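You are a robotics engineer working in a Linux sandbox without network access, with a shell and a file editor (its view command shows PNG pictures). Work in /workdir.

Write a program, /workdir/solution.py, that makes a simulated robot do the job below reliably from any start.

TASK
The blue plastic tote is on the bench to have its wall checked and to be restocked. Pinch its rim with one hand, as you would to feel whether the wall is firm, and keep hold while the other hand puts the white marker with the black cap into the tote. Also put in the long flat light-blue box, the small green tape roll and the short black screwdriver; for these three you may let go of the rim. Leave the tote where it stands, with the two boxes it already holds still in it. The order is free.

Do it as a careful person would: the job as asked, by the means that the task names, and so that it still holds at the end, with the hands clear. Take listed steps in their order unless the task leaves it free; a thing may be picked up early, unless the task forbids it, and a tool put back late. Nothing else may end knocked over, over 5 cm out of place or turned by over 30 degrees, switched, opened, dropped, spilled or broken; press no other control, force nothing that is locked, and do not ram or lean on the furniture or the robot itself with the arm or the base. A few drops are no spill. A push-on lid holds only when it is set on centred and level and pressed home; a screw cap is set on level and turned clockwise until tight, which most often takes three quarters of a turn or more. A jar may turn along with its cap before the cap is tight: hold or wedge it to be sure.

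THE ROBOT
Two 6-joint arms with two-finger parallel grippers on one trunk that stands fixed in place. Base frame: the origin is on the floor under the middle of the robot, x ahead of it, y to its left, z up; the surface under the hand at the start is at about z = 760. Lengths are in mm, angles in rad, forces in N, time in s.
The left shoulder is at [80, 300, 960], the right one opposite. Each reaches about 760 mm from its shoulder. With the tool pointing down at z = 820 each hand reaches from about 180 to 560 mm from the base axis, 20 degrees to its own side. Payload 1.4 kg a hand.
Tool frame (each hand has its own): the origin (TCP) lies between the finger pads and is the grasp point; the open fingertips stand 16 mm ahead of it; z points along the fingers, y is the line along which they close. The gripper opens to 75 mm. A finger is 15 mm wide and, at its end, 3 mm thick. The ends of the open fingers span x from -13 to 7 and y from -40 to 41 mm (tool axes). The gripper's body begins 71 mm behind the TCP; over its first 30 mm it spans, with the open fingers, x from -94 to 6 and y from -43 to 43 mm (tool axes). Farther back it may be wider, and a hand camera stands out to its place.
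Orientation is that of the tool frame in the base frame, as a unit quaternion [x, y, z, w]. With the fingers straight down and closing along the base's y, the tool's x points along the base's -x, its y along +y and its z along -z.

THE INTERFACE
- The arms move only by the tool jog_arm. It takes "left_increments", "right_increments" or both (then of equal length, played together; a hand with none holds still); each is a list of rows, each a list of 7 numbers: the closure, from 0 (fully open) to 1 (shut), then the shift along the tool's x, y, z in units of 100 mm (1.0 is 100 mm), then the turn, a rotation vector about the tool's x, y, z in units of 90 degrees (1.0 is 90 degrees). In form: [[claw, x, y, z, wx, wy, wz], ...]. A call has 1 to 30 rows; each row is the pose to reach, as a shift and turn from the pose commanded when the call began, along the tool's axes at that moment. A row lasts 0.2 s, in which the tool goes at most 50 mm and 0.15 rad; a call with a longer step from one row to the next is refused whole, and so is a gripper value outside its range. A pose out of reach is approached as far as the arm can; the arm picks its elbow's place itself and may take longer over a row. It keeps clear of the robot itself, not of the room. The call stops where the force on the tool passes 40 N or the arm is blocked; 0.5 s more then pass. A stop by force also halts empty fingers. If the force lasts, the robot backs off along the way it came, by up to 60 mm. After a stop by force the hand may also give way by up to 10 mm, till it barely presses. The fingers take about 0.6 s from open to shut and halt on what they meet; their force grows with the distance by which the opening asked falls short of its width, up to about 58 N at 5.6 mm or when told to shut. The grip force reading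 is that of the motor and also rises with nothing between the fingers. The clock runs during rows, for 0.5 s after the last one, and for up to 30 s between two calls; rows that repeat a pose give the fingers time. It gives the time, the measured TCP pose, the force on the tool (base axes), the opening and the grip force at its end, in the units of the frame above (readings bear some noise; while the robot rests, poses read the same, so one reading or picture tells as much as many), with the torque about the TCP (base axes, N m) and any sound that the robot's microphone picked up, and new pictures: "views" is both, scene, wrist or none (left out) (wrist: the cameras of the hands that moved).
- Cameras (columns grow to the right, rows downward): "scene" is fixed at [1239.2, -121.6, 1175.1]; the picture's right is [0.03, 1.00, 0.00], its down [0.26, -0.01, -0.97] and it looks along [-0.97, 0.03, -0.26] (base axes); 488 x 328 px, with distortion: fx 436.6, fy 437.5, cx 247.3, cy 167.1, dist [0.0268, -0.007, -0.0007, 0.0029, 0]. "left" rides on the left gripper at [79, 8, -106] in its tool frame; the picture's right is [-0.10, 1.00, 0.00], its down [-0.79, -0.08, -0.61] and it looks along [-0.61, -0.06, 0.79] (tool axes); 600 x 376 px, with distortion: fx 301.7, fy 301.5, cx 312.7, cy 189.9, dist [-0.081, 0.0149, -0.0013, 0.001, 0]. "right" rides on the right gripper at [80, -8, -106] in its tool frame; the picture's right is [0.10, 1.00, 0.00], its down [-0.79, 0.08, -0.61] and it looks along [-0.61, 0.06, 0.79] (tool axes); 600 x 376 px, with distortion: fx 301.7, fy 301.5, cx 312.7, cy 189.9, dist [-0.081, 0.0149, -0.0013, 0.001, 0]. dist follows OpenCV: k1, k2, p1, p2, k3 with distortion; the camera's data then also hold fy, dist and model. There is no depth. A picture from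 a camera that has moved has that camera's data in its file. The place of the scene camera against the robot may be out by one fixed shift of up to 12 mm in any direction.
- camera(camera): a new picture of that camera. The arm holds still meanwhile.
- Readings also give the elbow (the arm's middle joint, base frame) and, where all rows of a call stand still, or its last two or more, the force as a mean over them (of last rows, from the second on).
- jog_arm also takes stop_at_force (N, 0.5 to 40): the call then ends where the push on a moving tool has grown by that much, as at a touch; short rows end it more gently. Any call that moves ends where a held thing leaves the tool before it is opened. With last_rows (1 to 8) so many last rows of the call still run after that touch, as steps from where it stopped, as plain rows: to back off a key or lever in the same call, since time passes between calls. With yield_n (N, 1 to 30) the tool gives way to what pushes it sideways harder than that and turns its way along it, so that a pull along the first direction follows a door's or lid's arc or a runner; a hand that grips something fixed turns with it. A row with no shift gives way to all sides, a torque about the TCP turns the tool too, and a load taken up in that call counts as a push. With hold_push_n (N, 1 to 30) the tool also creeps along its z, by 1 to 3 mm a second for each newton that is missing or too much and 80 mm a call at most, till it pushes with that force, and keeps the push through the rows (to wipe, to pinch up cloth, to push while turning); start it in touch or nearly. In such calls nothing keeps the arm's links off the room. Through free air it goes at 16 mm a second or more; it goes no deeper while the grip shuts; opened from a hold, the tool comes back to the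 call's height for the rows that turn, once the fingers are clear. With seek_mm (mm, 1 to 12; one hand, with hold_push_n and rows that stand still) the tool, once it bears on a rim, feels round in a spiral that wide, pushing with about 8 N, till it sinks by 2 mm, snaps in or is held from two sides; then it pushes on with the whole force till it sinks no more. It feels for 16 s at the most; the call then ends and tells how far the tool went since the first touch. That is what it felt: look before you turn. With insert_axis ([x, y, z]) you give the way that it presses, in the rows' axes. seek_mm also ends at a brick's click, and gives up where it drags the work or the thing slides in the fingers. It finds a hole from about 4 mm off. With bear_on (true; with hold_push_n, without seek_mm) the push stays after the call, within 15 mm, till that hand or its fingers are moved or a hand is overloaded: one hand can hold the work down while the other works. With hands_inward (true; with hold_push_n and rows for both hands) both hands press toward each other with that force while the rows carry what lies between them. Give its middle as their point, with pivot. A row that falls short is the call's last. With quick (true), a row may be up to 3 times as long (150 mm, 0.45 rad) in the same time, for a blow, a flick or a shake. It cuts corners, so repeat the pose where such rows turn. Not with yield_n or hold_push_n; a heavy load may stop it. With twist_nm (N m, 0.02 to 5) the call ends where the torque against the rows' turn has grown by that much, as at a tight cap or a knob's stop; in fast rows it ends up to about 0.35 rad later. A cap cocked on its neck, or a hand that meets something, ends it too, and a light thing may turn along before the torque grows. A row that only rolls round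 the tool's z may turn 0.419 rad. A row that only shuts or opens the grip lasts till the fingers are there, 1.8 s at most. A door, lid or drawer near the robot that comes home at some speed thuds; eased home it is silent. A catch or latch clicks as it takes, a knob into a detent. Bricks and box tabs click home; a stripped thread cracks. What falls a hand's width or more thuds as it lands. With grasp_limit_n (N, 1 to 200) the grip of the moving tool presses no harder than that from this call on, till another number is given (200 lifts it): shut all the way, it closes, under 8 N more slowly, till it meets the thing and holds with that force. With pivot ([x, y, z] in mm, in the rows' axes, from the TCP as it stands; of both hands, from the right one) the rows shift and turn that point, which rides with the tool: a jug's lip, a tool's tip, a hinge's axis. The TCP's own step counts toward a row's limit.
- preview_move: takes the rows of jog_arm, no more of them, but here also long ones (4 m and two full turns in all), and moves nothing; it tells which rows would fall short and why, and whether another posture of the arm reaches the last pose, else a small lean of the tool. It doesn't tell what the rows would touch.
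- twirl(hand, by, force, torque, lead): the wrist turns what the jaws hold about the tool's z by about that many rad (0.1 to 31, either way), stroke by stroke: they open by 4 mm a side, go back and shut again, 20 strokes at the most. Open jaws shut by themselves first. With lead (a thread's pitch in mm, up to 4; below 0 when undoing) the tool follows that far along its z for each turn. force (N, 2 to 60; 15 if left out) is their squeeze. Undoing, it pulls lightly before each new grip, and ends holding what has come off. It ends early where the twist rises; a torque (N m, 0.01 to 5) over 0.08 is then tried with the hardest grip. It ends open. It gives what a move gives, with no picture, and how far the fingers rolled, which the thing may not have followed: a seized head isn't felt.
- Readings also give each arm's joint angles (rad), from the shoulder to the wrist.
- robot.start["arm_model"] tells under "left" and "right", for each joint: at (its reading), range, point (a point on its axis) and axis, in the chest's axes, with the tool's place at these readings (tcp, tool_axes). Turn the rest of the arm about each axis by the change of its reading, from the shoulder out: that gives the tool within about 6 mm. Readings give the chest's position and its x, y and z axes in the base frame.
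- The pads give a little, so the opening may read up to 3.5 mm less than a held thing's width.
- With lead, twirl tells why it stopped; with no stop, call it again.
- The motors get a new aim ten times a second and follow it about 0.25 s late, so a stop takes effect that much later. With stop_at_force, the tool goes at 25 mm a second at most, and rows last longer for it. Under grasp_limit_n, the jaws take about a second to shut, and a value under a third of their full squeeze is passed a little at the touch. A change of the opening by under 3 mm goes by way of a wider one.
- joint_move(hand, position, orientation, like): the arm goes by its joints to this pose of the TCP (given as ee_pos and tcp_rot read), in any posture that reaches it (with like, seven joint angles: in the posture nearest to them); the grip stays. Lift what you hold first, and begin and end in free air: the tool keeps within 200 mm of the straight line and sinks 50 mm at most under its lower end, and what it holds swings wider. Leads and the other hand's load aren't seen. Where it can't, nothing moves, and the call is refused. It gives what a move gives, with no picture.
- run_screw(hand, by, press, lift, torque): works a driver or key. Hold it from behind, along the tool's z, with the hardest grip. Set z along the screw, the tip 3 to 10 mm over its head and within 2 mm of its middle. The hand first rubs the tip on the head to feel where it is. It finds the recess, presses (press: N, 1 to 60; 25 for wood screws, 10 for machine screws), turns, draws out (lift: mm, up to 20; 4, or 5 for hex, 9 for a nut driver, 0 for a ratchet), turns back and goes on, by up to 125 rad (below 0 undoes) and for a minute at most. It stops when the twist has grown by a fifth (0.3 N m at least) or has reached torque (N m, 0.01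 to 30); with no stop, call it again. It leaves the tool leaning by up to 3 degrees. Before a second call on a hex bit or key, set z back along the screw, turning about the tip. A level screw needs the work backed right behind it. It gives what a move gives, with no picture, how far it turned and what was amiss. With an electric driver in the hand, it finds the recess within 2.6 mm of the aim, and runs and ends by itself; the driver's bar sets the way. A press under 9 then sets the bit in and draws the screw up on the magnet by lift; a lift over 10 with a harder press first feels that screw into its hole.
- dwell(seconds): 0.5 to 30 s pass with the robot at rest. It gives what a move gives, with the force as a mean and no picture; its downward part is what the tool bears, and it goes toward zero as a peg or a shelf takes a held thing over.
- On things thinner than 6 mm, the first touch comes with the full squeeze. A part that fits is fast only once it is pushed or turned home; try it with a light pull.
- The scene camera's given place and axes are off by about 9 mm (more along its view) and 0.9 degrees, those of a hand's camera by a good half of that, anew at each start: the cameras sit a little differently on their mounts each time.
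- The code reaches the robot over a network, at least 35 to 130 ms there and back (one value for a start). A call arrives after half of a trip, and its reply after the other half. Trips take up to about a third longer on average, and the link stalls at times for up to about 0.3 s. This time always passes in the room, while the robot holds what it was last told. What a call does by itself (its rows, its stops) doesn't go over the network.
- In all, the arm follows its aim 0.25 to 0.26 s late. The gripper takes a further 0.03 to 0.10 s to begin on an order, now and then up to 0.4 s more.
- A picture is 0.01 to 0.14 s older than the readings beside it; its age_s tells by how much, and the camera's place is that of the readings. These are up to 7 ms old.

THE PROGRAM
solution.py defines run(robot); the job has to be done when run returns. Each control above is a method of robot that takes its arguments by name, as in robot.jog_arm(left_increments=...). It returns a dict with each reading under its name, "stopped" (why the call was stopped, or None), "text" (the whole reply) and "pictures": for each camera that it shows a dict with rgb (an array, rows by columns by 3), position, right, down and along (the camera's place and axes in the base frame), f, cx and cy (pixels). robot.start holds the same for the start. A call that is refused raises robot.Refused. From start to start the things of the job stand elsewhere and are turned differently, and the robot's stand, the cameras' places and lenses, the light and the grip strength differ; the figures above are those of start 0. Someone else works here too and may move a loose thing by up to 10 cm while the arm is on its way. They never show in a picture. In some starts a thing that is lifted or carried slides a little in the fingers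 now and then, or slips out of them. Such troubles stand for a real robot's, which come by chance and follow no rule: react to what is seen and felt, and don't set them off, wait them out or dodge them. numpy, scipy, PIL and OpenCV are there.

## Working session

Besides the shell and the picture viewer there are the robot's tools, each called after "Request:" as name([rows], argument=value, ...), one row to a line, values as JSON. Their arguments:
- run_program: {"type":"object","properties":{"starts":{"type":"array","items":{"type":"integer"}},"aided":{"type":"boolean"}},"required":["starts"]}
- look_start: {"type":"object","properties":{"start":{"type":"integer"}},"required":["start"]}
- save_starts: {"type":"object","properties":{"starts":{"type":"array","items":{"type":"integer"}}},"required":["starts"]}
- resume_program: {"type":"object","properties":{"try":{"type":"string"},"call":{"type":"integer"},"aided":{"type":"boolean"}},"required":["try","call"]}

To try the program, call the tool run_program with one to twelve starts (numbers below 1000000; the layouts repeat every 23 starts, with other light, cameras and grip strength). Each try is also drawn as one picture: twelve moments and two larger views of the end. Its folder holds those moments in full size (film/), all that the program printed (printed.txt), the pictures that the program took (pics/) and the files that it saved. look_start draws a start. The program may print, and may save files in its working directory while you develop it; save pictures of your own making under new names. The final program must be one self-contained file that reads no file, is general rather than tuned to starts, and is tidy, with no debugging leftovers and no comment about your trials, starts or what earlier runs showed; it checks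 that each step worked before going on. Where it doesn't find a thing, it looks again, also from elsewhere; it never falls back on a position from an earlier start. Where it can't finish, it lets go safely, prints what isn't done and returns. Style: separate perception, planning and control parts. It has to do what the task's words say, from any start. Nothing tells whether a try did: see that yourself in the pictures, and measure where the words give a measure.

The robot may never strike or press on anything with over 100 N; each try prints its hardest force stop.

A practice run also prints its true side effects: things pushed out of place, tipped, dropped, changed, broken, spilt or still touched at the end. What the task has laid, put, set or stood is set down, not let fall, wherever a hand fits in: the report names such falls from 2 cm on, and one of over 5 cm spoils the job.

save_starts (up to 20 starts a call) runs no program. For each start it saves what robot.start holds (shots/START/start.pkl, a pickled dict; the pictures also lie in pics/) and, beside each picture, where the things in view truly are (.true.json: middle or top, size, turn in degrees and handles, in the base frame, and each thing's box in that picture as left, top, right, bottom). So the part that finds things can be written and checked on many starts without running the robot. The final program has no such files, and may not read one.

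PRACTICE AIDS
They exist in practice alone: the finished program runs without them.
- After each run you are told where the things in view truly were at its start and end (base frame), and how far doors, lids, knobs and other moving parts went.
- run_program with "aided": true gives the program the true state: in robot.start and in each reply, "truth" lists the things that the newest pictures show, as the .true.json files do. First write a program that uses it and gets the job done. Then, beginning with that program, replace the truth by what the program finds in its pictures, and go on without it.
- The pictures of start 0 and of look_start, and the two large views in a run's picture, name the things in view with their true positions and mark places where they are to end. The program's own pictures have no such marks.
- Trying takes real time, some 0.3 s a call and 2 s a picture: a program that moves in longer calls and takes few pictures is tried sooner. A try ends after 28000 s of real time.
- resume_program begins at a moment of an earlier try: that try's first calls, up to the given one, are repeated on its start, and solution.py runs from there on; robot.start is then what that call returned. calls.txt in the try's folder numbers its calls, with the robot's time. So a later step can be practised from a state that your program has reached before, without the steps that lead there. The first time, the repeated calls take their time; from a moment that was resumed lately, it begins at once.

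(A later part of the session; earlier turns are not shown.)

```bash
cd /workdir && ls && wc -l src/*.py && cat build.sh && cat runs/028_start322/trace.txt | cut -c1-220 | tail -80
```

```text
build.sh
dev
pics
runs
shots
solution.py
src
src_v1
src_v2
src_v3
src_v4
src_v5
start0
  235 src/a_base.py
  165 src/b_things.py
  251 src/c_see.py
  271 src/d_world.py
  340 src/e_plan.py
  481 src/f_act.py
   89 src/z_dev.py
 1832 total
#!/bin/bash
# build.sh final | dev [hook files]
cd /workdir
cat src/[a-y]_*.py > solution.py
if [ "$1" = dev ]; then shift; cat src/z_dev.py "$@" >> solution.py; fi
python -c "import solution" && wc -l solution.py
  #183 t310.1 l n14 d[ 324.3   31.6 -262.4]  -> [272.5, 335.4, 993.8] gap 73.9 ff 0.0 F [-0.7, -1.0, -2.9] 
== pick_up screwdriver right cost 0.4 spot [-48. -22.] 120 tilt 10 slack 41 goal [ 500.1 -162.5  845. ]
  #184 t312.9 r n8 d[-203.6  -63.9  105. ]  -> [479.8, -409.5, 920.4] gap 74.9 ff 0.1 F [-12.1, 4.2, -2.7] 
      SEE screwdri at [ 509. -412.  760.] -166 err [11. -5.] -2 s0.93 w0.73 v0.98 l0.66 obs89
    obs89 right hand err [-9. -7. -6.] [ 1.3 -2.1 -2.7] change [-1. -0.  3.] [ 0.1  0.3 -0.1] blue
  #186 t315.3 r n5 d[-28.6  -0.9  95.5]  -> [524.6, -405.4, 835.3] gap 59.8 ff 0.0 F [3.1, -2.3, 3.0] 
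      SEE screwdri at [ 510. -412.  760.] -166 err [12. -5.] -2 s0.96 w0.87 v0.71 l0.30 obs90
    obs90 right hand err [ -9. -10.  -7.] [ 1.4 -2.  -2.7] change [ 2. -2.  0.] [ 0.1  0.1 -0.1] blue
  #188 t316.9 r n1 d[ 3.8  7.2 18.2]  -> [522.0, -398.0, 814.8] gap 59.8 ff 0.1 F [-1.9, 0.3, 1.5] 
  #189 t317.7 r n1 d[ 1.4 -0.3  6.9]  -> [520.6, -397.0, 805.4] gap 59.8 ff 0.1 F [-4.8, 0.2, 1.2] 
  #190 t319.4 r n1 d[ 3.6 -2.1 28.8] F -> [522.8, -397.0, 776.7] gap 59.8 ff 0.1 F [-5.3, 0.5, 0.9] 
      SEE screwdri at [ 510. -412.  760.] -166 err [12. -5.] -2 s0.86 w0.67 v0.90 l0.66 obs91
    obs91 right hand err [-11. -10.  -4.] [ 1.2 -2.  -2.6] change [-1.  1.  3.] [-0.2  0.1  0.1]
  #192 t321.3 r n1 d[ 3.5 -1.2  2. ] F -> [522.2, -398.6, 775.5] gap 59.8 ff 0.0 F [-3.2, 0.1, 1.2] 
  #193 t322.1 r n1 d[2.7 0.2 1. ] F -> [522.0, -399.4, 775.6] gap 59.8 ff 0.1 F [0.6, 1.0, 1.3] 
  #194 t324.8 r n4 d[0. 0. 0.]  -> [521.3, -398.3, 775.6] gap 35.0 ff 21.0 F [2.6, -0.6, 2.1] 
  #195 t326.4 r n5 d[ -17.9    3.7 -126.8]  -> [515.9, -395.2, 885.6] gap 35.0 ff 21.4 F [10.9, -3.2, -0.7] 
  #196 t327.1 r n1 d[  5.    3.7 -18. ]  -> [511.8, -394.5, 906.6] gap 35.0 ff 21.7 F [10.0, -2.1, 0.2] 
    in hand screwdriver [ 2.7  0.9 -0.8] [-0.2  1.7  2.3]
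== set_down screwdriver right cost 0.4 spot [-48. -22.] 120 tilt 10 slack 40 goal [ 500.9 -161.6  845. ]
  #198 t330.1 r n8 d[-26.6 233.8  33.5]  -> [490.2, -160.8, 891.7] gap 35.0 ff 21.6 F [-7.3, -1.8, -1.8] 
    in hand screwdriver [ 0.1  0.1 -0.1] [-0.  -0.2 -0.1]
      SEE blue tot at [ 468. -117.  760.] 77 err [13. -1.] -0 s0.99 w1.00 v0.28 l0.92 obs92
    obs92 right hand err [-13.  -1.  -2.] [ 0.2 -2.4 -2.5] change [-2.  3.  4.] [ 0.2  0.1 -0.1]
  #200 t331.8 r n1 d[ 1.9 -1.7 12.7]  -> [491.9, -160.1, 881.3] gap 35.0 ff 21.6 F [-5.4, -2.3, -0.5] 
  #201 t332.5 r n1 d[ 3.4 -1.3 10.1]  -> [489.5, -162.3, 872.0] gap 35.0 ff 21.4 F [0.7, 1.1, 0.8] 
  #202 t333.8 r n1 d[ 2.   0.2 19.2] F -> [491.4, -161.3, 854.4] gap 35.0 ff 21.4 F [-0.2, 1.4, 1.1] 
  #203 t334.8 r n1 d[ 2.9 -0.1  9.6] F -> [489.5, -161.8, 844.3] gap 35.0 ff 21.3 F [-0.3, -0.2, 1.6] 
== release 
  #204 t335.9 r n2 d[0. 0. 0.]  -> [489.7, -161.5, 843.5] gap 47.2 ff 0.1 F [1.6, 0.1, 1.1] 
  #205 t337.1 r n3 d[ -5.5   0.4 -34.5]  -> [487.2, -163.0, 867.1] gap 47.2 ff 0.0 F [-3.0, -0.6, -1.7] 
  #206 t338.1 r n2 d[ -7.2   0.5 -53.1]  -> [488.5, -161.3, 921.4] gap 47.2 ff 0.1 F [-8.4, -2.5, -3.6] 
  #207 t338.9 r n1 d[ 25.9  -1.5 -11.1]  -> [466.6, -169.5, 934.8] gap 74.9 ff 0.1 F [10.4, 3.5, 2.0] 
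      SEE screwdri at [ 477. -168.  826.] -162 err [11. -1.] -1 s0.94 w0.73 v0.91 l0.64 obs93
    obs93 right hand err [-13.  -1.  -2.] [ 0.2 -2.4 -2.5] change [-1.  1.  2.] [ 0.1 -0.  -0.1] blue
  #209 t345.1 r n9 d[ 219.9 -115.   -97.3]  -> [266.8, -339.5, 1000.7] gap 74.9 ff 0.0 F [0.9, 1.0, -0.4] 
== pinch_rim 
!! no place on the rim leaves room for the other hand
== put_back 
  #210 t350.3 r n4 d[-82.  -31.4  24.5]  -> [351.9, -374.7, 990.9] gap 74.9 ff 0.0 F [3.1, -0.7, 2.8] 
  #212 t352.6 r n5 d[ 99.  -22.5 -65.9]  -> [234.7, -391.0, 999.9] gap 74.9 ff 0.0 F [3.5, -0.4, 1.9] 
  #214 t355.7 r n9 d[ 28.  190.9 -13.1]  -> [268.7, -206.5, 1011.1] gap 74.9 ff 0.1 F [-0.5, -1.5, -0.7] 
  #216 t358.4 r n7 d[ 76.2 -49.6  -8.2]  -> [236.3, -282.0, 995.6] gap 74.9 ff 0.1 F [3.1, 2.4, 2.3] 
  #218 t360.3 r n3 d[-34.8 -52.5   9.2]  -> [263.4, -337.7, 991.2] gap 74.9 ff 0.1 F [-2.7, 2.9, -2.3] 
   DISCOVER marker | q0.58 s0.93 w0.95 v0.52 l0.95 at [ 413. -219.  760.] -8 err [10. -3.] -0 | q0.23 s0.42 w0.41 v0.85 l0.72 at [ 638. -414.  757.] -105 err [ 235. -198.] 83
   ADOPT marker q0.58 level 760 at [ 413. -219.  760.] -8 err [10. -3.] -0
      n/a marker at [ 413. -219.  760.] -8 err [10. -3.] -0 s0.91 w0.95 v0.19 l0.89 obs94
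      SEE marker at [ 413. -219.  760.] -8 err [10. -3.] -0 s0.94 w0.96 v0.48 l0.95 obs95
      SEE marker at [ 415. -217.  760.] -8 err [12. -1.] -0 s0.94 w0.96 v0.48 l0.98 obs96
      SEE marker at [ 414. -218.  760.] -8 err [11. -2.] -0 s0.94 w0.96 v0.57 l0.95 obs97
== pinch_rim 
!! no place on the rim leaves room for the other hand
== put_back 
  #219 t369.4 r n4 d[-89.4 -31.5  15.5]  -> [352.0, -373.8, 989.9] gap 74.9 ff 0.0 F [1.6, 1.2, 0.2] 
  #221 t371.7 r n5 d[ 99.4 -22.7 -66.1]  -> [242.5, -393.7, 1000.3] gap 74.9 ff 0.1 F [2.6, -0.8, 2.3] 
  #223 t374.8 r n9 d[ 37.2 191.2 -15.1]  -> [263.5, -202.8, 1011.7] gap 74.9 ff 0.0 F [-3.1, -1.9, -3.4] 
  #225 t377.5 r n7 d[ 74.3 -55.5  -6.5]  -> [237.4, -285.2, 993.6] gap 74.9 ff 0.0 F [0.9, 1.4, 1.5] 
  #227 t379.4 r n3 d[-34.6 -48.9   8. ]  -> [263.4, -334.3, 991.3] gap 74.9 ff 0.1 F [-2.2, 2.6, -1.7] 
   DISCOVER marker | q0.64 s0.95 w0.96 v0.55 l0.99 at [ 415. -217.  760.] -8 err [12. -1.] -0 | q0.17 s0.41 w0.40 v0.74 l0.53 at [ 606. -598.  763.] 69 err [ 203. -382.] 77
   ADOPT marker q0.64 level 760 at [ 415. -217.  760.] -8 err [12. -1.] -0
      n/a marker at [ 415. -217.  760.] -8 err [12. -1.] -0 s0.95 w1.00 v0.18 l0.90 obs98
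      SEE marker at [ 413. -219.  760.] -8 err [10. -3.] -0 s0.94 w0.97 v0.49 l0.97 obs99
      SEE marker at [ 415. -217.  760.] -8 err [12. -1.] -0 s0.95 w0.96 v0.54 l0.99 obs100
      SEE marker at [ 414. -218.  760.] -8 err [11. -2.] -0 s0.97 w1.00 v0.52 l0.96 obs101
== pinch_rim 
!! no place on the rim leaves room for the other hand
== put_back 
  #228 t388.2 r n4 d[-89.3 -35.5  15.3]  -> [355.0, -372.8, 991.5] gap 74.9 ff 0.0 F [-2.6, 1.3, -1.9] 
  #230 t390.5 r n5 d[101.6 -24.4 -65.7]  -> [238.3, -394.4, 1001.4] gap 74.9 ff 0.1 F [0.9, -0.5, 0.8] 
  #232 t393.6 r n9 d[ 31.9 193.9 -14. ]  -> [267.4, -205.7, 1008.4] gap 74.9 ff 0.1 F [-4.1, -1.5, -4.5] 
  #234 t396.1 r n6 d[ 74.6 -51.  -10.4]  -> [237.4, -282.9, 996.3] gap 74.9 ff 0.1 F [0.5, 1.9, 0.6] 
  #236 t398.0 r n3 d[-33.8 -51.5  10.4]  -> [265.3, -336.3, 989.4] gap 74.9 ff 0.1 F [-3.9, 2.3, -2.8] 
   DISCOVER marker | q0.66 s0.97 w1.00 v0.55 l0.97 at [ 414. -216.  760.] -8 err [11. -0.] -0 | q0.22 s0.44 w0.50 v0.76 l0.52 at [ 689. -633.  760.] -179 err [ 286. -417.] 9
   ADOPT marker q0.66 level 760 at [ 414. -216.  760.] -8 err [11. -0.] -0
      n/a marker at [ 414. -216.  760.] -8 err [11. -0.] -0 s0.90 w0.94 v0.18 l0.89 obs102
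      SEE marker at [ 414. -219.  760.] -8 err [11. -3.] -0 s0.97 w1.00 v0.51 l0.93 obs103
      SEE marker at [ 414. -217.  760.] -8 err [11. -1.] -0 s0.97 w1.00 v0.54 l0.97 obs104
      SEE marker at [ 414. -218.  760.] -8 err [11. -2.] -0 s0.97 w1.00 v0.52 l0.92 obs105
== withdraw 
== put_back 
```

```bash
cd /workdir && cat src/e_plan.py
```

```text
# ======================================================================================
# Planning
# ======================================================================================

BLOCKED = 100.0             # the cost of what can't be done
AWKWARD = 12.0              # the cost from which a grip is a last resort
TIP_CLEARANCE = 2.0         # between the fingertips and the surface under a thing
RELEASE_WIDENING = 12.0
PINCH_OPENING = 38.0
NUDGE_OPENING, NUDGE_STROKE = 0.0, 60.0
RIM_CLEARANCE = 23.0        # under a load
CARRY_Z = TABLE_Z + RIM_HEIGHT + 40     # of the TCP, with a load
TRAVEL_Z = TABLE_Z + RIM_HEIGHT + 70    # of the TCP, empty


def upright(position, heading, lean):
    """A tool pose with the camera behind it, leaning so that the fingers point ahead."""
    return shift(position) @ turn(Z, heading) @ turn(Y, -lean) @ DOWN


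def backed_off(tool, z, least=0):
    """The tool's pose, drawn back along its fingers to this height."""
    return tool @ shift(min((z - tool[2, 3]) / tool[2, 2], -least) * Z)


def viewpoint(grip):
    """A pose from which the hand's camera has the place of a grip well in view."""
    return backed_off(grip, TRAVEL_Z + 15, 90) @ shift(15 * X)


def overlook(side, tote):
    """A pose from which the hand's camera sees into the tote."""
    way = (place_of(tote) - [60, 300 * SIDES[side], 0]) * [1, 1, 0]
    return upright(place_of(tote) - 75 * unit(way) + 230 * Z, 0.7 * np.arctan2(way[1], way[0]), 13 * DEG)


def route(side, start, goal, step):
    """Poses within reach that lead from start to goal, as straight as may be."""
    sweep = Posture(side, goal).heading - Posture(side, start).heading
    rest = untwist(turn(Z, -sweep) @ goal @ inverse(start))[3:]
    way = place_of(goal) - place_of(start)
    count = int(max(norm(way), 260 * (abs(sweep) + norm(rest))) / step) + 1
    share = np.arange(1, count + 1) / count
    poses = (shift(place_of(start) + np.outer(share, way)) @ turn(Z, share * sweep)
             @ spin(np.outer(share, rest)) @ shift(-place_of(start)) @ start)
    return within_reach(side, poses)


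def in_short_steps(poses):
    """The same way, with no step longer than a row may be."""
    way = []
    for start, end in zip(poses, poses[1:]):
        step = untwist(inverse(start) @ end)
        count = int(max(norm(step[:3]) / 45, norm(step[3:]) / 0.13)) + 1
        way.extend(start @ twist(np.outer(np.arange(count) / count, step)))
    return np.array(way + [poses[-1]])


def within_reach(side, poses):
    """The poses, each shifted toward or away from the shoulder as little as brings it in reach."""
    amounts = sorted(np.arange(-160, 82, 2.0), key=abs)
    choices = shift(np.multiply.outer(amounts, Posture(side, poses).outward)) @ poses
    first = np.argmax(Posture(side, choices).reach_slack > 3, 0)
    return choices[first, np.arange(len(poses))]


def clear_of_walls(tote, spheres):
    """The least distance of each set of spheres from the tote's walls."""
    local = apply(inverse(tote), spheres[..., :3])
    flat = np.abs(local[..., :2])
    outside = np.concatenate([flat - RIM_OUTER, local[..., 2:] - RIM_HEIGHT], -1)
    outer = norm(np.maximum(outside, 0)) + np.minimum(outside.max(-1), 0)
    inner = (RIM_INNER - flat).min(-1)
    distance = np.where(inner > 0, np.hypot(inner, np.maximum(outside[..., 2], 0)), outer)
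    return (distance - spheres[..., 3]).min(-1)


def clear_of(obstacle, spheres):
    """The least distance of each set of spheres from the obstacle's spheres."""
    flat, least = spheres.reshape(-1, 4), np.inf
    for sphere in obstacle:
        least = np.minimum(least, cdist(flat[:, :3], sphere[None, :3])[:, 0] - sphere[3])
    return (least - flat[:, 3]).reshape(spheres.shape[:-1]).min(-1)


def squeeze_cost(room, ample, tight):
    """Nothing with ample room; a little less room than tight is a last resort."""
    least = tight - 4
    return np.where(room < least, BLOCKED, 3 * ramp(room, ample, tight) ** 2 + 12 * ramp(room, tight, least))


def rolled(thing, angle):
    """A turn about the line along which a thing is gripped."""
    return shift(thing.grip_height * Z) @ turn(X, angle) @ shift(-thing.grip_height * Z)


def tips_height(tool, gap):
    return apply(tool, fingertips(gap))[..., 2].min(-1)


class Transfer(NamedTuple):
    thing: Thing
    side: str
    grip: np.ndarray        # the tool's pose in the thing's frame, as it lies
    in_hand: np.ndarray     # the thing's pose in the tool's frame, once it is held
    spot: np.ndarray        # the thing's pose in the tote's frame, as it is let go
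    cost: float


class Nudge(NamedTuple):
    thing: Thing
    side: str
    start: np.ndarray       # the tool's poses in the thing's frame, as it lies
    end: np.ndarray
    cost: float


@dataclass
class Load:
    """A thing in the hand."""
    transfer: Transfer
    origin: np.ndarray      # its pose, and the surface's height, where it was taken up
    level: float
    in_hand: np.ndarray     # its pose in the tool's frame, as last seen

    def lowest(self, tool):
        thing = self.transfer.thing
        return min(apply(tool @ self.in_hand, thing.points)[:, 2].min(),
                   tips_height(tool, thing.width + RELEASE_WIDENING) - 1)

    def carried(self, tool):
        """The tool's pose, at the height at which the load clears the rim."""
        return raised(tool, TABLE_Z + RIM_HEIGHT + RIM_CLEARANCE - self.lowest(tool))

    def drawn_out(self, tool, tote):
        """The tool's pose with the load out from under the rim; None if it can go straight up."""
        tools = shift(np.vstack([np.zeros(3), circle(25, [25], 12)])) @ tool
        room = clear_of_walls(tote, moved(tools @ self.in_hand, self.transfer.thing.spheres))
        return tools[room.argmax()] if self.level == TABLE_Z and room[0] < 16 else None

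    def laid(self, pose, level):
        """The tool's pose that has the thing, as it sits in the hand, just over this place."""
        tool = pose @ inverse(self.transfer.in_hand)
        tool = shift(place_of(pose) - place_of(tool @ self.in_hand)) @ tool
        return raised(tool, level + 1.5 - self.lowest(tool))


class Planner:
    """Chooses grips, spots in the tote and the place of the pinch, by what they cost."""

    def __init__(self, world):
        self.world = world
        self.snags = np.zeros((0, 4))       # spheres where the fingers have failed to get

    def avoid(self, tool, gap):
        self.snags = np.vstack([self.snags, moved(tool, finger_spheres(gap)[:4])])

    def sides_for(self, thing):
        """Both sides, the nearer to the thing first."""
        leftward = self.world.pose(thing)[1, 3] - self.world.pose(TOTE)[1, 3]
        return sorted(SIDES, key=lambda side: -SIDES[side] * leftward)

    def transfers(self, things, side, other_arm):
        """The best transfer of the first thing that leaves room for the rest; None if there is none."""
        first = self._options(things[0], side, other_arm, things)
        options = [first] + [self._options(thing, self.sides_for(thing)[0], None, things)
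                             for thing in things[1:]]
        options = [option for option in options if option is first or len(option.cost)]
        if not len(first.cost):
            return None
        axes = np.ix_(*[np.arange(len(option.cost)) for option in options])
        total = sum(option.cost.astype(np.float32)[axis] for option, axis in zip(options, axes))
        for later in range(len(options)):
            for earlier in range(later):
                crowding = self._crowding(options[earlier], options[later])
                total += crowding[axes[earlier], axes[later]]
        best = np.unravel_index(total.argmin(), total.shape)[0]
        return Transfer(first.thing, side, *(column[best] for column in first[2:]))

    def pinch(self, side, thing):
        """The tool's pose, in the tote's frame, for a pinch that lets the other hand bring the thing."""
        across, along = (RIM_OUTER + RIM_INNER) / 2
        places = [(sign * across, y, 90 * DEG) for sign in (-1, 1) for y in range(-90, 91, 30)]
        places += [(x, sign * along, 0) for sign in (-1, 1) for x in range(-50, 51, 25)]
        places = np.array(places)
        flip, pitch, roll = grid([0, 180], range(-20, 31, 10), [-6, 0, 6]).T * DEG
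        grips = (lying(places[:, :1], places[:, 1:2], RIM_HEIGHT - 2, places[:, 2:] + flip)
                 @ turn(X, roll) @ turn(Y, -pitch) @ DOWN @ shift([3, 0, -4]))
        tools = self.world.pose(TOTE) @ grips
        spheres = Posture(side, tools).spheres(PINCH_OPENING)
        own_side = ((spheres[..., 1] * SIDES[side]) - spheres[..., 3]).min(-1)
        cost = (self._reach_cost(side, raised(tools, 35)) + (pitch / (30 * DEG)) ** 2
                + (roll / (6 * DEG)) ** 2 + self._snag_cost(spheres)
                + squeeze_cost(clear_of_walls(self.world.pose(TOTE), spheres), 7, 4))
        order = cost - own_side / 40
        best, least = None, BLOCKED
        for i in np.argsort(order.min(1))[:6]:
            k = order[i].argmin()
            transfer = self._options(thing, OTHER[side], spheres[i, k], [thing])
            total = cost[i, k] + transfer.cost.min(initial=BLOCKED)
            if total < least:
                best, least = grips[i, k], total
        return best

    def transfer_cost(self, thing):
        """What the best transfer of a thing would cost if both hands were free."""
        costs = (self._options(thing, side, None, [thing]).cost for side in self.sides_for(thing))
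        return next((cost.min() for cost in costs if len(cost)), BLOCKED)

    def nudge(self, thing, side, other_arm, home):
        """The best stroke of the shut fingertips that brings a thing into the open, or tips it over."""
        pose = self.world.pose(thing)
        index, heading, gap = grid(range(len(thing.spheres)), thing.push_ways, [7, 12, 18]).T
        sphere, way = thing.spheres[index.astype(int)], turn(Z, heading)[:, :3, 0]
        tips = np.minimum(sphere[:, :3] - way * (sphere[:, 3] + gap)[:, None], [np.inf, np.inf, 20])
        # The farther from its middle it is pushed, the more it turns and the less it shifts.
        lever = np.abs(np.cross(tips, way)[:, 2]) / (thing.length / 2)
        pushed = pose @ shift(way * NUDGE_STROKE / (1 + lever[:, None]))
        gain = self._confinement(thing, pose, home) - self._confinement(thing, pushed, home)
        useful = gain > 1
        if thing in UPENDED.values():       # a level stroke would only slide it along
            useful, way = lever < 0.1, way + 0.6 * Z
        keep = np.flatnonzero(useful & (clear_of(thing.spheres, tagged(tips, 0)[:, None]) > 0.7 * gap))
        if not len(keep):
            return None
        k, yaw, roll, pitch = grid(keep, [90, 180, 270], range(-30, 31, 10), [-15, 0, 15, 30]).T
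        k = k.astype(int)
        starts = (lying(*tips[k].T, heading[k] + yaw * DEG) @ turn(X, roll * DEG)
                  @ turn(Y, -pitch * DEG) @ DOWN @ shift(-fingertips(0).mean(0)))
        ends = shift(way[k] * (gap[k] + NUDGE_STROKE)[:, None]) @ starts
        cost = (roll / 25) ** 2 + (pitch / 30) ** 2 - gain[k]
        for tools, ignored in ((pose @ starts, []), (pose @ ends, [thing])):
            spheres = Posture(side, tools).spheres(NUDGE_OPENING)
            cost += self._reach_cost(side, raised(tools, 25))
            cost += self._obstacle_cost(spheres, ignored, other_arm)
        best = cost.argmin()
        return Nudge(thing, side, starts[best], ends[best], cost[best]) if cost[best] < 40 else None

    def _confinement(self, thing, poses, home):
        """How hemmed in a thing would lie, and how far from the strip of bench known to be free."""
        middle = moved(poses, np.array([[0, 0, 10, thing.width / 2]]))
        strip = np.mean([place[0] for place in self.world.first_places.values()])
        astray = norm(place_of(poses)[..., :2] - [(strip + home[0]) / 2, home[1]])
        return 12 * ramp(self._room(middle, [thing]), 80, 0) + astray / 20

    def _reach_cost(self, side, tools):
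        posture = Posture(side, self.world.read_tool(side, tools))
        return squeeze_cost(posture.slack, 28, 5) + 0.3 * (posture.swivel / (90 * DEG)) ** 2

    def _snag_cost(self, spheres):
        return 5 * ramp(clear_of(self.snags, spheres), 14, 0) if len(self.snags) else 0

    def _room(self, spheres, ignored):
        room = clear_of_walls(self.world.pose(TOTE), spheres)
        for thing in self.world.others(*ignored):
            room = np.minimum(room, clear_of(moved(self.world.pose(thing), thing.spheres), spheres))
        return room

    def _obstacle_cost(self, spheres, ignored, other_arm):
        cost = squeeze_cost(self._room(spheres, ignored), 16, 3) + self._snag_cost(spheres)
        return cost if other_arm is None else cost + squeeze_cost(clear_of(other_arm, spheres), 55, 15)

    def _grips(self, thing, side, other_arm):
        """For each way of holding a thing, the best way to take it up: grip, in-hand pose, cost."""
        flips, spins = ([0], np.arange(0, 360, 15)) if thing.round else ([0, 180], [0])
        along, flip, pitch = grid(thing.grip_places, flips, range(-15, 41, 5)).T[..., None]
        spin_angle, roll = grid(spins, [0] if thing.round else [0, -4, 4, -8, 8, -12, 12]).T
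        hold = (lying(along, 0, thing.grip_height, flip * DEG) @ turn(Y, -pitch * DEG) @ DOWN
                @ shift(3 * X))
        attitude = turn(Z, spin_angle * DEG) @ rolled(thing, roll * DEG)
        grip = attitude @ hold
        depth = (TIP_CLEARANCE - tips_height(grip, thing.opening)) / grip[..., 2, 2]
        hold = hold @ shift(depth[..., None] * Z)
        grip = attitude @ hold
        tools = self.world.pose(thing) @ grip
        spheres = Posture(side, tools).spheres(thing.opening)
        beyond = np.where(spheres[..., 2] - spheres[..., 3] < TABLE_Z + 110,
                          spheres[..., 0] + spheres[..., 3], 0).max(-1) - tools[..., 0, 3]
        cost = (self._reach_cost(side, raised(tools, thing.height + 5))
                + 2 * ramp(Posture(side, at_height(tools, CARRY_Z)).reach_slack, 5, -40)
                + self._obstacle_cost(spheres, [thing], other_arm) + 0.5 * ramp(beyond, 70, 120)
                + (pitch / 30) ** 2 + (roll / 7) ** 2 + np.abs(along - thing.grip_places[0]) / 25)
        rows, best = np.arange(len(cost)), cost.argmin(1)
        possible = cost[rows, best] < BLOCKED
        rows, best = rows[possible], best[possible]
        return grip[rows, best], inverse(hold[rows, best]), cost[rows, best]

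    @staticmethod
    def _spots(thing):
        """Poses in the tote's frame in which a thing rests wholly on the two boxes."""
        x, y, yaw = grid([*range(-60, 61, 12), -52, 52], range(-66, 67, 22), thing.spot_yaws).T
        spots = lying(x, y, STOCK_HEIGHT, yaw)
        borne = (np.abs(moved(spots, thing.spheres)[..., :2]) <= [72, 93]).all((1, 2))
        may_roll_off = (thing is MARKER) & (x != 0)
        return spots[borne], 2.0 * may_roll_off[borne]

    def _options(self, thing, side, other_arm, to_be_moved):
        """The possible transfers of a thing, as a Transfer of arrays: the best for each spot."""
        grips, in_hands, grip_costs = self._grips(thing, side, other_arm)
        spots, spot_costs = self._spots(thing)
        tote = self.world.pose(TOTE)
        spot_costs = spot_costs + self._obstacle_cost(moved(tote @ spots, thing.spheres), to_be_moved, None)
        rolls = np.arange(-thing.max_roll, thing.max_roll + DEG, 8 * DEG)
        s, g, r = grid(np.flatnonzero(spot_costs < BLOCKED), range(len(grips)),
                       range(len(rolls))).reshape(-1, 3).T.astype(int)
        poses = spots[s] @ rolled(thing, rolls)[r]
        tools = tote @ poses @ inverse(in_hands)[g]
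        cost = spot_costs[s] + grip_costs[g] + 1.5 * (rolls[r] / thing.max_roll) ** 2
        keep = np.flatnonzero(Posture(side, tools).slack > -10)
        if len(keep):
            cost[keep] += self._reach_cost(side, at_height(tools[keep], CARRY_Z))
            keep = keep[_best_of_each(s[keep], cost[keep], 12 if other_arm is None else 60)]
        if len(keep):
            gap = thing.width + RELEASE_WIDENING
            above = at_height(tools[keep], CARRY_Z + 20)
            spheres = Posture(side, tools[keep]).spheres(gap)
            spheres = np.concatenate([spheres, Posture(side, above).spheres(gap)], 1)
            cost[keep] += self._obstacle_cost(spheres, to_be_moved, other_arm)
            keep = keep[_best_of_each(s[keep], cost[keep], 1)]
            keep = keep[_best_of_each(dot(place_of(spots[s[keep]]), [1, 1000, 0]), cost[keep],
                                      len(thing.spot_yaws) // 2)]
        return Transfer(thing, side, grips[g[keep]], in_hands[g[keep]], poses[keep], cost[keep])

    @staticmethod
    def _crowding(earlier, later):
        """The cost of each later option beside each earlier one: the thing and its fingers need room."""
        fingers = finger_spheres(later.thing.width + RELEASE_WIDENING)[:24]
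        spheres = np.concatenate([moved(later.spot, later.thing.spheres),
                                  moved(later.spot @ inverse(later.in_hand), fingers)], 1)
        room = [clear_of(moved(spot, earlier.thing.spheres), spheres) for spot in earlier.spot]
        return squeeze_cost(np.array(room), 16, 4).astype(np.float32)


def _best_of_each(groups, cost, count):
    """Indices of the cheapest possible entries, at most `count` of each group."""
    order = np.lexsort((cost, groups))
    rank = np.arange(len(order)) - np.searchsorted(groups[order], groups[order])
    return order[(rank < count) & (cost[order] < BLOCKED)]
```

```bash
cd /workdir && cat src/f_act.py
```

```text
# ======================================================================================
# Control
# ======================================================================================


class Setback(Exception):
    """A step didn't work out; it can be tried again."""
    weight = 1      # the attempts that it uses up


class Impasse(Setback):
    """There is no plan for a step, and only a fresh look might give one."""
    weight = 3


class Hands:
    """Moves the arms. The poses that go in and out are true ones, as far as the world knows."""

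    STEP = 30.0         # mm a row
    ROWS = 20           # in a call
    TOUCH_FORCE = 18
    FRICTION = 6        # the most that the joints' friction shows as upward force

    def __init__(self, robot, world):
        self.robot, self.world = robot, world
        self.readings = dict(robot.start)
        self.closure = {side: 0.0 for side in SIDES}

    def read(self, side):
        rotvec = Rotation.from_quat(self.readings[f"{side}_tcp_rot"]).as_rotvec()
        return shift(self.readings[f"{side}_ee_pos"]) @ spin(rotvec)

    def tool(self, side):
        return self.world.true_tool(side, self.read(side))

    def gap(self, side):
        return self.readings[f"{side}_finger_gap"]

    def upward_force(self, side):
        return self.readings[f"{side}_contact_force"][2]

    def grips(self, side, width):
        """Whether the fingers press on something of about this width."""
        return width - 8 < self.gap(side) < width + 5 and self.readings[f"{side}_finger_force"] > 5

    def spheres(self, side):
        return Posture(side, self.tool(side)).spheres(self.gap(side))

    def miss(self, side, goal):
        """From the goal to the tool, in the base frame."""
        return place_of(self.tool(side)) - place_of(goal)

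    def move(self, side, *goals, gap=None, step=STEP, **options):
        """Go through the poses in turn; tells whether the tool got to the last."""
        if gap is not None:
            self.closure[side] = 1 - gap / FULL_GAP
        poses = [self.read(side)]
        for goal in within_reach(side, self.world.read_tool(side, np.array(goals))):
            poses.extend(route(side, poses[-1], goal, step))
        poses = in_short_steps(poses)
        for first in range(0, len(poses) - 1, self.ROWS):
            rows = untwist(inverse(poses[first]) @ poses[first + 1:first + 1 + self.ROWS])
            if self._jog(side, rows, **options)["stopped"]:
                return False
        return apart(self.read(side), poses[-1])[0] < 35

    def rise(self, side, height):
        """Go straight up until the tool is truly this high."""
        for _ in range(3):
            if self.tool(side)[2, 3] < height - 7:
                self.move(side, at_height(self.tool(side), height + 7))

    def descend(self, side, goal, heights):
        """Come down to these heights over the goal.

        The soft joints trail by some mm. Each stage makes up for the lag of the one before,
        and as the tool never turns back, the lag stays much the same.
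        """
        for height in heights:
            stage = raised(goal, np.clip(self.miss(side, goal)[2], 0, height))
            self.move(side, stage, **({"stop_at_force": self.TOUCH_FORCE} if height < 10 else {}))

    def land(self, side, goal, heights):
        """Descend, and push on while the joints merely stick; tells whether nothing was in the way."""
        self.descend(side, goal, heights)
        for _ in range(3):
            height = self.miss(side, goal)[2]
            if height < heights[-1] + 3 or self.upward_force(side) > self.FRICTION:
                break
            self.move(side, raised(goal, max(height - 8, heights[-1])), stop_at_force=self.TOUCH_FORCE)
        return self.miss(side, goal)[2] < heights[-1] + 7

    def settle(self, side, goal):
        """Close the last few mm to the goal, for as long as that gets the tool nearer."""
        before = np.inf
        while 1.5 < norm(self.miss(side, goal)) < before - 1:
            before = norm(self.miss(side, goal))
            self.land(side, goal, [0])

    def sweep(self, side, goal):
        """Go sideways to the goal, after coming down; tells whether nothing was in the way.

        As the joints turn back they let the tool sink, most of all when it is drawn inward.
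        """
        start = self.tool(side)
        way = unit(place_of(goal) - place_of(start))
        sag = 3 + 5 * max(0, -dot(way, Posture(side, start).outward))
        return self.move(side, raised(shift(10 * way) @ start, sag), raised(goal, sag), step=10,
                         stop_at_force=self.TOUCH_FORCE)

    def open_to(self, side, gap):
        self.closure[side] = 1 - min(gap, FULL_GAP) / FULL_GAP
        self._jog(side, np.zeros((2, 6)))

    def close(self, side, force):
        self.closure[side] = 1.0
        self._jog(side, np.zeros((4, 6)), grasp_limit_n=force)

    def shot(self, side):
        picture = self._jog(side, np.zeros((1, 6)), views="wrist")["pictures"][side]
        return Shot(side, picture, self.read(side), self.gap(side), self.spheres(OTHER[side]))

    def _jog(self, side, twists, views="none", **options):
        rows = np.c_[np.full(len(twists), self.closure[side]), twists / np.repeat([100, 90 * DEG], 3)]
        reply = self.robot.jog_arm(**{f"{side}_increments": rows.tolist()}, views=views, **options)
        self.readings.update(reply)
        self.world.follow(side, self.read(side))
        return reply


class Job:
    ATTEMPTS = 8
    GRIP_FORCE = 25
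    PINCH_FORCE = 15
    SURE, PLAUSIBLE = 0.5, 0.3      # qualities of a guess
    # Places to look from: x, y (toward the hand's own side), z, heading (likewise), lean.
    SURVEY = [(360, 380, 1000, 0, 30), (240, 400, 1010, 18, 16), (280, 200, 1020, -35, 22),
              (240, 290, 1000, 0, 15)]
    SWEEP = [(260, 400, 980, 15, 5), (430, 440, 970, 10, 25), (440, 240, 970, -10, 25),
             (260, 180, 980, -20, 5)]
    REST = (280, 340, 1000, 0, 12)

    def __init__(self, robot):
        self.world = World()
        self.eyes = Eyes(self.world)
        self.planner = Planner(self.world)
        self.hands = Hands(robot, self.world)
        self.last_side = None       # the side that last reached for something
        self.pinching = None        # the side that holds the rim
        self.load = None
        self.lifted = set()
        self.stowed = set()         # set down in the tote, and not taken up since
        self.unseen = set()         # set down in the tote, but not made out there

    # ---- the whole job

    def do(self):
        self.survey()
        for thing in 2 * GOODS:     # what the first round leaves may be free to take in the second
            self.persist(thing)
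            self.let_go_of_rim()

    def persist(self, thing):
        attempts = self.ATTEMPTS
        while self.find(TOTE) and (found := self.find(thing)) and not self.done(thing) and attempts > 0:
            try:
                self.make_room(thing, found)
                self.stow(thing)
                attempts -= 1
            except Setback as setback:
                print(f"{thing.name}: {setback}")
                attempts -= setback.weight
                self.put_back()

    def done(self, thing):
        return thing in self.stowed and self.world.in_tote(thing)

    def stow(self, thing):
        if thing is MARKER and not self.pinching:
            self.pinch_rim()
        transfer = self.plan(thing)
        self.pick_up(transfer)
        self.set_down(transfer)

    def plan(self, thing):
        rest = [other for other in self.world.others(thing) if not self.world.in_tote(other)]
        for side in self.free_sides(thing):
            transfer = self.planner.transfers([thing] + rest, side, self.hands.spheres(OTHER[side]))
            if transfer:
                return transfer
        raise self.impasse(thing, "there is no way to take it up and bring it into the tote")

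    def free_sides(self, thing):
        """The hands that could reach for a thing, the nearer first, each with the other out of its way."""
        for side in self.planner.sides_for(thing):
            if side != self.pinching:
                self.rest(OTHER[side])
                yield side

    def impasse(self, thing, why):
        """With no plan for a thing, both hands are freed and it is looked for anew."""
        self.let_go_of_rim()
        self.eyes.note_miss(thing)
        return Impasse(why)

    def withdraw(self):
        """Leave both hands empty and clear."""
        self.put_back()
        self.let_go_of_rim()
        for side in SIDES:
            self.rest(side)

    def report(self):
        for thing in GOODS:
            if not self.done(thing):
                seems = "seems to have fallen into" if self.world.in_tote(thing) else "wasn't put into"
                print(f"Not done: the {thing.name} {seems} the tote.")
            elif thing in self.unseen:
                print(f"The {thing.name} was set down in the tote, but can't be made out there.")
            else:
                print(f"The {thing.name} is in the tote.")

    # ---- looking

    def station(self, side, x, y, z, heading, lean):
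        return upright([x, y * SIDES[side], z], heading * SIDES[side] * DEG, lean * DEG)

    def travel(self, side, goal):
        """Take the empty hand there, above all that is on the bench; tells whether it arrived."""
        self.hands.rise(side, TRAVEL_Z)
        return self.hands.move(side, goal, gap=FULL_GAP)

    def rest(self, side):
        goal = self.station(side, *self.REST)
        if side != self.pinching and norm(self.hands.miss(side, goal)) > 40:
            self.travel(side, goal)

    def look_round(self, side, stations, into_tote=False):
        poses = [self.station(side, *station) for station in stations]
        if into_tote:
            poses.append(overlook(side, self.world.pose(TOTE)))
        shots = []
        for pose in poses:
            self.travel(side, pose)
            shots.append(self.hands.shot(side))
        self.rest(side)
        return shots

    def survey(self):
        shots = []
        for side in SIDES:
            own = self.look_round(side, self.SURVEY)
            self.eyes.calibrate(own)
            shots += reversed(own)
        for thing in (TOTE, TAPE, BOX, MARKER, SCREWDRIVER):
            if guess := self.eyes.choose(self.eyes.guesses(shots, thing, [TABLE_Z]), self.SURE):
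                self.eyes.adopt(guess, shots)

    def find(self, thing):
        """Look round until the thing's place is known; gives the model of how it lies, or None."""
        handled = thing in self.lifted      # and so may be in the tote, or on its edge
        models = [thing, UPENDED[thing]] if handled and thing in UPENDED else [thing]
        if not any(map(self.world.knows, models)):
            self.look_for(models, handled)
        return next(filter(self.world.knows, models), None)

    def look_for(self, models, into_tote):
        sides = sorted(SIDES, key=lambda side: (side == self.pinching, side != self.last_side))
        levels = [TABLE_Z, STOCK_Z] if into_tote else [TABLE_Z]
        guesses, shots = [], []
        for side, stations in product(sides, (self.SURVEY, self.SWEEP)):
            if side == self.pinching:
                self.let_go_of_rim()
            self.rest(OTHER[side])
            new = self.look_round(side, stations, into_tote)
            shots += new
            for model in models:
                guesses += self.eyes.guesses(new, model, levels)
            if self.eyes.choose(guesses, self.SURE):
                break
        if guess := self.eyes.choose(guesses, self.PLAUSIBLE):
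            self.eyes.adopt(guess, shots)

    def confirm(self, side, thing, expected):
        """Look again; unless it is hidden, the thing must show about where the plan took it to be.

        If it was missed at this place before and then found here after all, a poorer sight will do.
        """
        shot = self.hands.shot(side)
        bar = Eyes.LENIENT if self.eyes.missed(thing, expected) else Eyes.FAIR
        if not (self.eyes.track(shot, thing, bar) or self.eyes.hidden(shot, thing)):
            self.eyes.note_miss(thing)
            raise Setback(f"the {thing.name} isn't seen where it was")
        distance, angle = apart(expected, self.world.pose(thing))
        if distance > 20 or (angle > 10 * DEG and not thing.round):
            raise Setback(f"the {thing.name} lies {distance:.0f} mm and {angle / DEG:.0f} degrees "
                          "from where it was thought to be")

    # ---- reaching

    def reach_for(self, side, thing, grip, width, opening, depth):
        """Bring the open fingers down round a thing, or its rim, looking at it on the way."""
        hands, expected, self.last_side = self.hands, self.world.pose(thing), side

        def aim():
            self.confirm(side, thing, expected)
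            return self.world.pose(thing) @ grip

        def require(success, what):
            if not success:
                self.planner.avoid(goal, opening)
                raise Setback(f"the fingers didn't get {what} the {thing.name}")

        goal = expected @ grip
        require(self.travel(side, viewpoint(goal)), "near")
        over = raised(aim(), depth + 25)
        require(hands.move(side, backed_off(over, CARRY_Z + 10), over, gap=opening), "over")
        goal = aim()
        hands.descend(side, goal, [depth + 12, depth + 3])
        for _ in range(2):
            if norm(hands.miss(side, goal)[:2]) > 2:
                hands.descend(side, goal, [depth + 1])
        hands.land(side, goal, [5])
        goal = aim()
        hands.settle(side, goal)
        if 5 < hands.miss(side, goal)[2] < depth - 4 and opening > width + 15:
            # A finger may stand on something beside the thing; nearer to it, there may be room.
            hands.open_to(side, width + 5)
            hands.settle(side, goal)
        require(norm(hands.miss(side, goal)) < 7, "down round")

    # ---- the rim

    def pinch_rim(self):
        for side in reversed(self.planner.sides_for(MARKER)):
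            grip = self.planner.pinch(side, MARKER)
            if grip is not None:
                break
        else:
            raise self.impasse(MARKER, "no place on the rim leaves room for the other hand")
        self.rest(OTHER[side])
        self.reach_for(side, TOTE, grip, RIM_WIDTH, PINCH_OPENING, 18)
        self.hands.close(side, self.PINCH_FORCE)
        self.pinching = side
        self.check_pinch()

    def check_pinch(self):
        if self.pinching and not self.hands.grips(self.pinching, RIM_WIDTH):
            self.put_back()
            self.planner.avoid(self.hands.tool(self.pinching), PINCH_OPENING)
            self.let_go_of_rim()
            raise Setback("the rim isn't between the fingers")

    def let_go_of_rim(self):
        side, self.pinching = self.pinching, None
        if side:
            self.hands.open_to(side, PINCH_OPENING)
            self.rest(side)

    # ---- the things

    def make_room(self, thing, found):
        """Where a thing is hard to grip as it lies, or stands on its edge, push it with shut fingers."""
        upended = found is not thing
        if not upended and (self.world.in_tote(thing) or self.planner.transfer_cost(thing) < AWKWARD):
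            return
        for side in self.free_sides(found):
            nudge = self.planner.nudge(found, side, self.hands.spheres(OTHER[side]),
                                       self.world.first_places[thing])
            if nudge:
                self.push(nudge)
                raise Setback("it had to be tipped over" if upended else "it had to be pushed clear")
        if upended:
            raise self.impasse(found, "there is no way to tip it over")

    def push(self, nudge):
        self.reach_for(nudge.side, nudge.thing, nudge.start, 0, NUDGE_OPENING, 18)
        end = self.world.pose(nudge.thing) @ nudge.end
        self.eyes.note_miss(nudge.thing)
        if not self.hands.sweep(nudge.side, end):
            self.planner.avoid(self.hands.tool(nudge.side), NUDGE_OPENING)

    def pick_up(self, transfer):
        hands, thing, side = self.hands, transfer.thing, transfer.side
        self.reach_for(side, thing, transfer.grip, thing.width, thing.opening, thing.height)
        hands.close(side, self.GRIP_FORCE)
        level = self.world.levels[thing]
        self.world.forget(thing)
        if not hands.grips(side, thing.width):
            hands.open_to(side, thing.opening)
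            self.planner.avoid(hands.tool(side), thing.opening)
            raise Setback("the fingers didn't close on it")
        self.load = Load(transfer, hands.tool(side) @ transfer.in_hand, level, transfer.in_hand)
        self.lifted.add(thing)
        self.stowed.discard(thing)
        if (clear := self.load.drawn_out(hands.tool(side), self.world.pose(TOTE))) is not None:
            hands.move(side, clear, step=12)
        self.lift()
        self.look_at_load()
        self.lift()

    def lift(self):
        """Raise the load clear of the rim, and by as much more as the arm yields when it goes up."""
        side = self.load.transfer.side
        self.hands.rise(side, self.load.carried(self.hands.tool(side))[2, 3] + 10)

    def check_load(self):
        transfer = self.load.transfer
        if not self.hands.grips(transfer.side, transfer.thing.width):
            self.load = None
            self.hands.open_to(transfer.side, transfer.thing.width + RELEASE_WIDENING)
            raise Setback("it has slipped out of the fingers")

    def look_at_load(self):
        """See how the load sits in the hand, as it may slide; gives the picture."""
        load = self.load
        shot = self.hands.shot(load.transfer.side)
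        self.check_load()
        load.in_hand = self.eyes.in_hand(shot, load.transfer.thing, load.in_hand)
        return shot

    def set_down(self, transfer):
        hands, load, thing, side = self.hands, self.load, transfer.thing, transfer.side

        def goal():
            return load.laid(self.world.pose(TOTE) @ transfer.spot, STOCK_Z)

        def require(success, what):
            self.check_load()
            self.check_pinch()
            if not success:
                self.planner.avoid(goal(), thing.width)
                raise Setback(what)

        require(hands.move(side, load.carried(goal())), "the hand didn't get over the tote")
        shot = self.look_at_load()
        require(self.eyes.track(shot, TOTE, load=load), "the tote isn't seen under it")
        hands.descend(side, goal(), [34, 26])
        self.check_load()
        if not hands.land(side, goal(), [8, 0]):
            self.look_at_load()
        require(hands.miss(side, goal())[2] < 7, "something is in the way in the tote")
        laid, view = hands.tool(side) @ load.in_hand, viewpoint(goal())
        self.release()
        self.stowed.add(thing)
        self.check_stowed(side, thing, laid, view)

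    def check_stowed(self, side, thing, laid, view):
        """The thing must show in the tote, or at least nowhere else."""
        self.world.put(thing, laid, STOCK_Z)
        self.travel(side, view)
        if not self.eyes.track(self.hands.shot(side), thing):
            self.world.forget(thing)
            if not self.find(thing):
                self.world.put(thing, laid, STOCK_Z)
                self.unseen.add(thing)

    def put_back(self):
        """Set what a hand still holds down where it was taken up."""
        if self.load:
            load, side = self.load, self.load.transfer.side
            goal = load.laid(load.origin, load.level)
            self.lift()
            self.hands.move(side, load.carried(goal))
            self.hands.land(side, goal, [26, 8, 0])
            self.release()

    def release(self):
        transfer, self.load = self.load.transfer, None
        self.hands.open_to(transfer.side, transfer.thing.width + RELEASE_WIDENING)
        self.hands.move(transfer.side, raised(self.hands.tool(transfer.side), 35), step=12)


def run(robot):
    job = Job(robot)
    try:
        job.do()
    except Exception as error:      # such as a refused move; the hands must still let go safely
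        print(f"Stopped early: {error!r}")
    job.withdraw()
    job.report()
```

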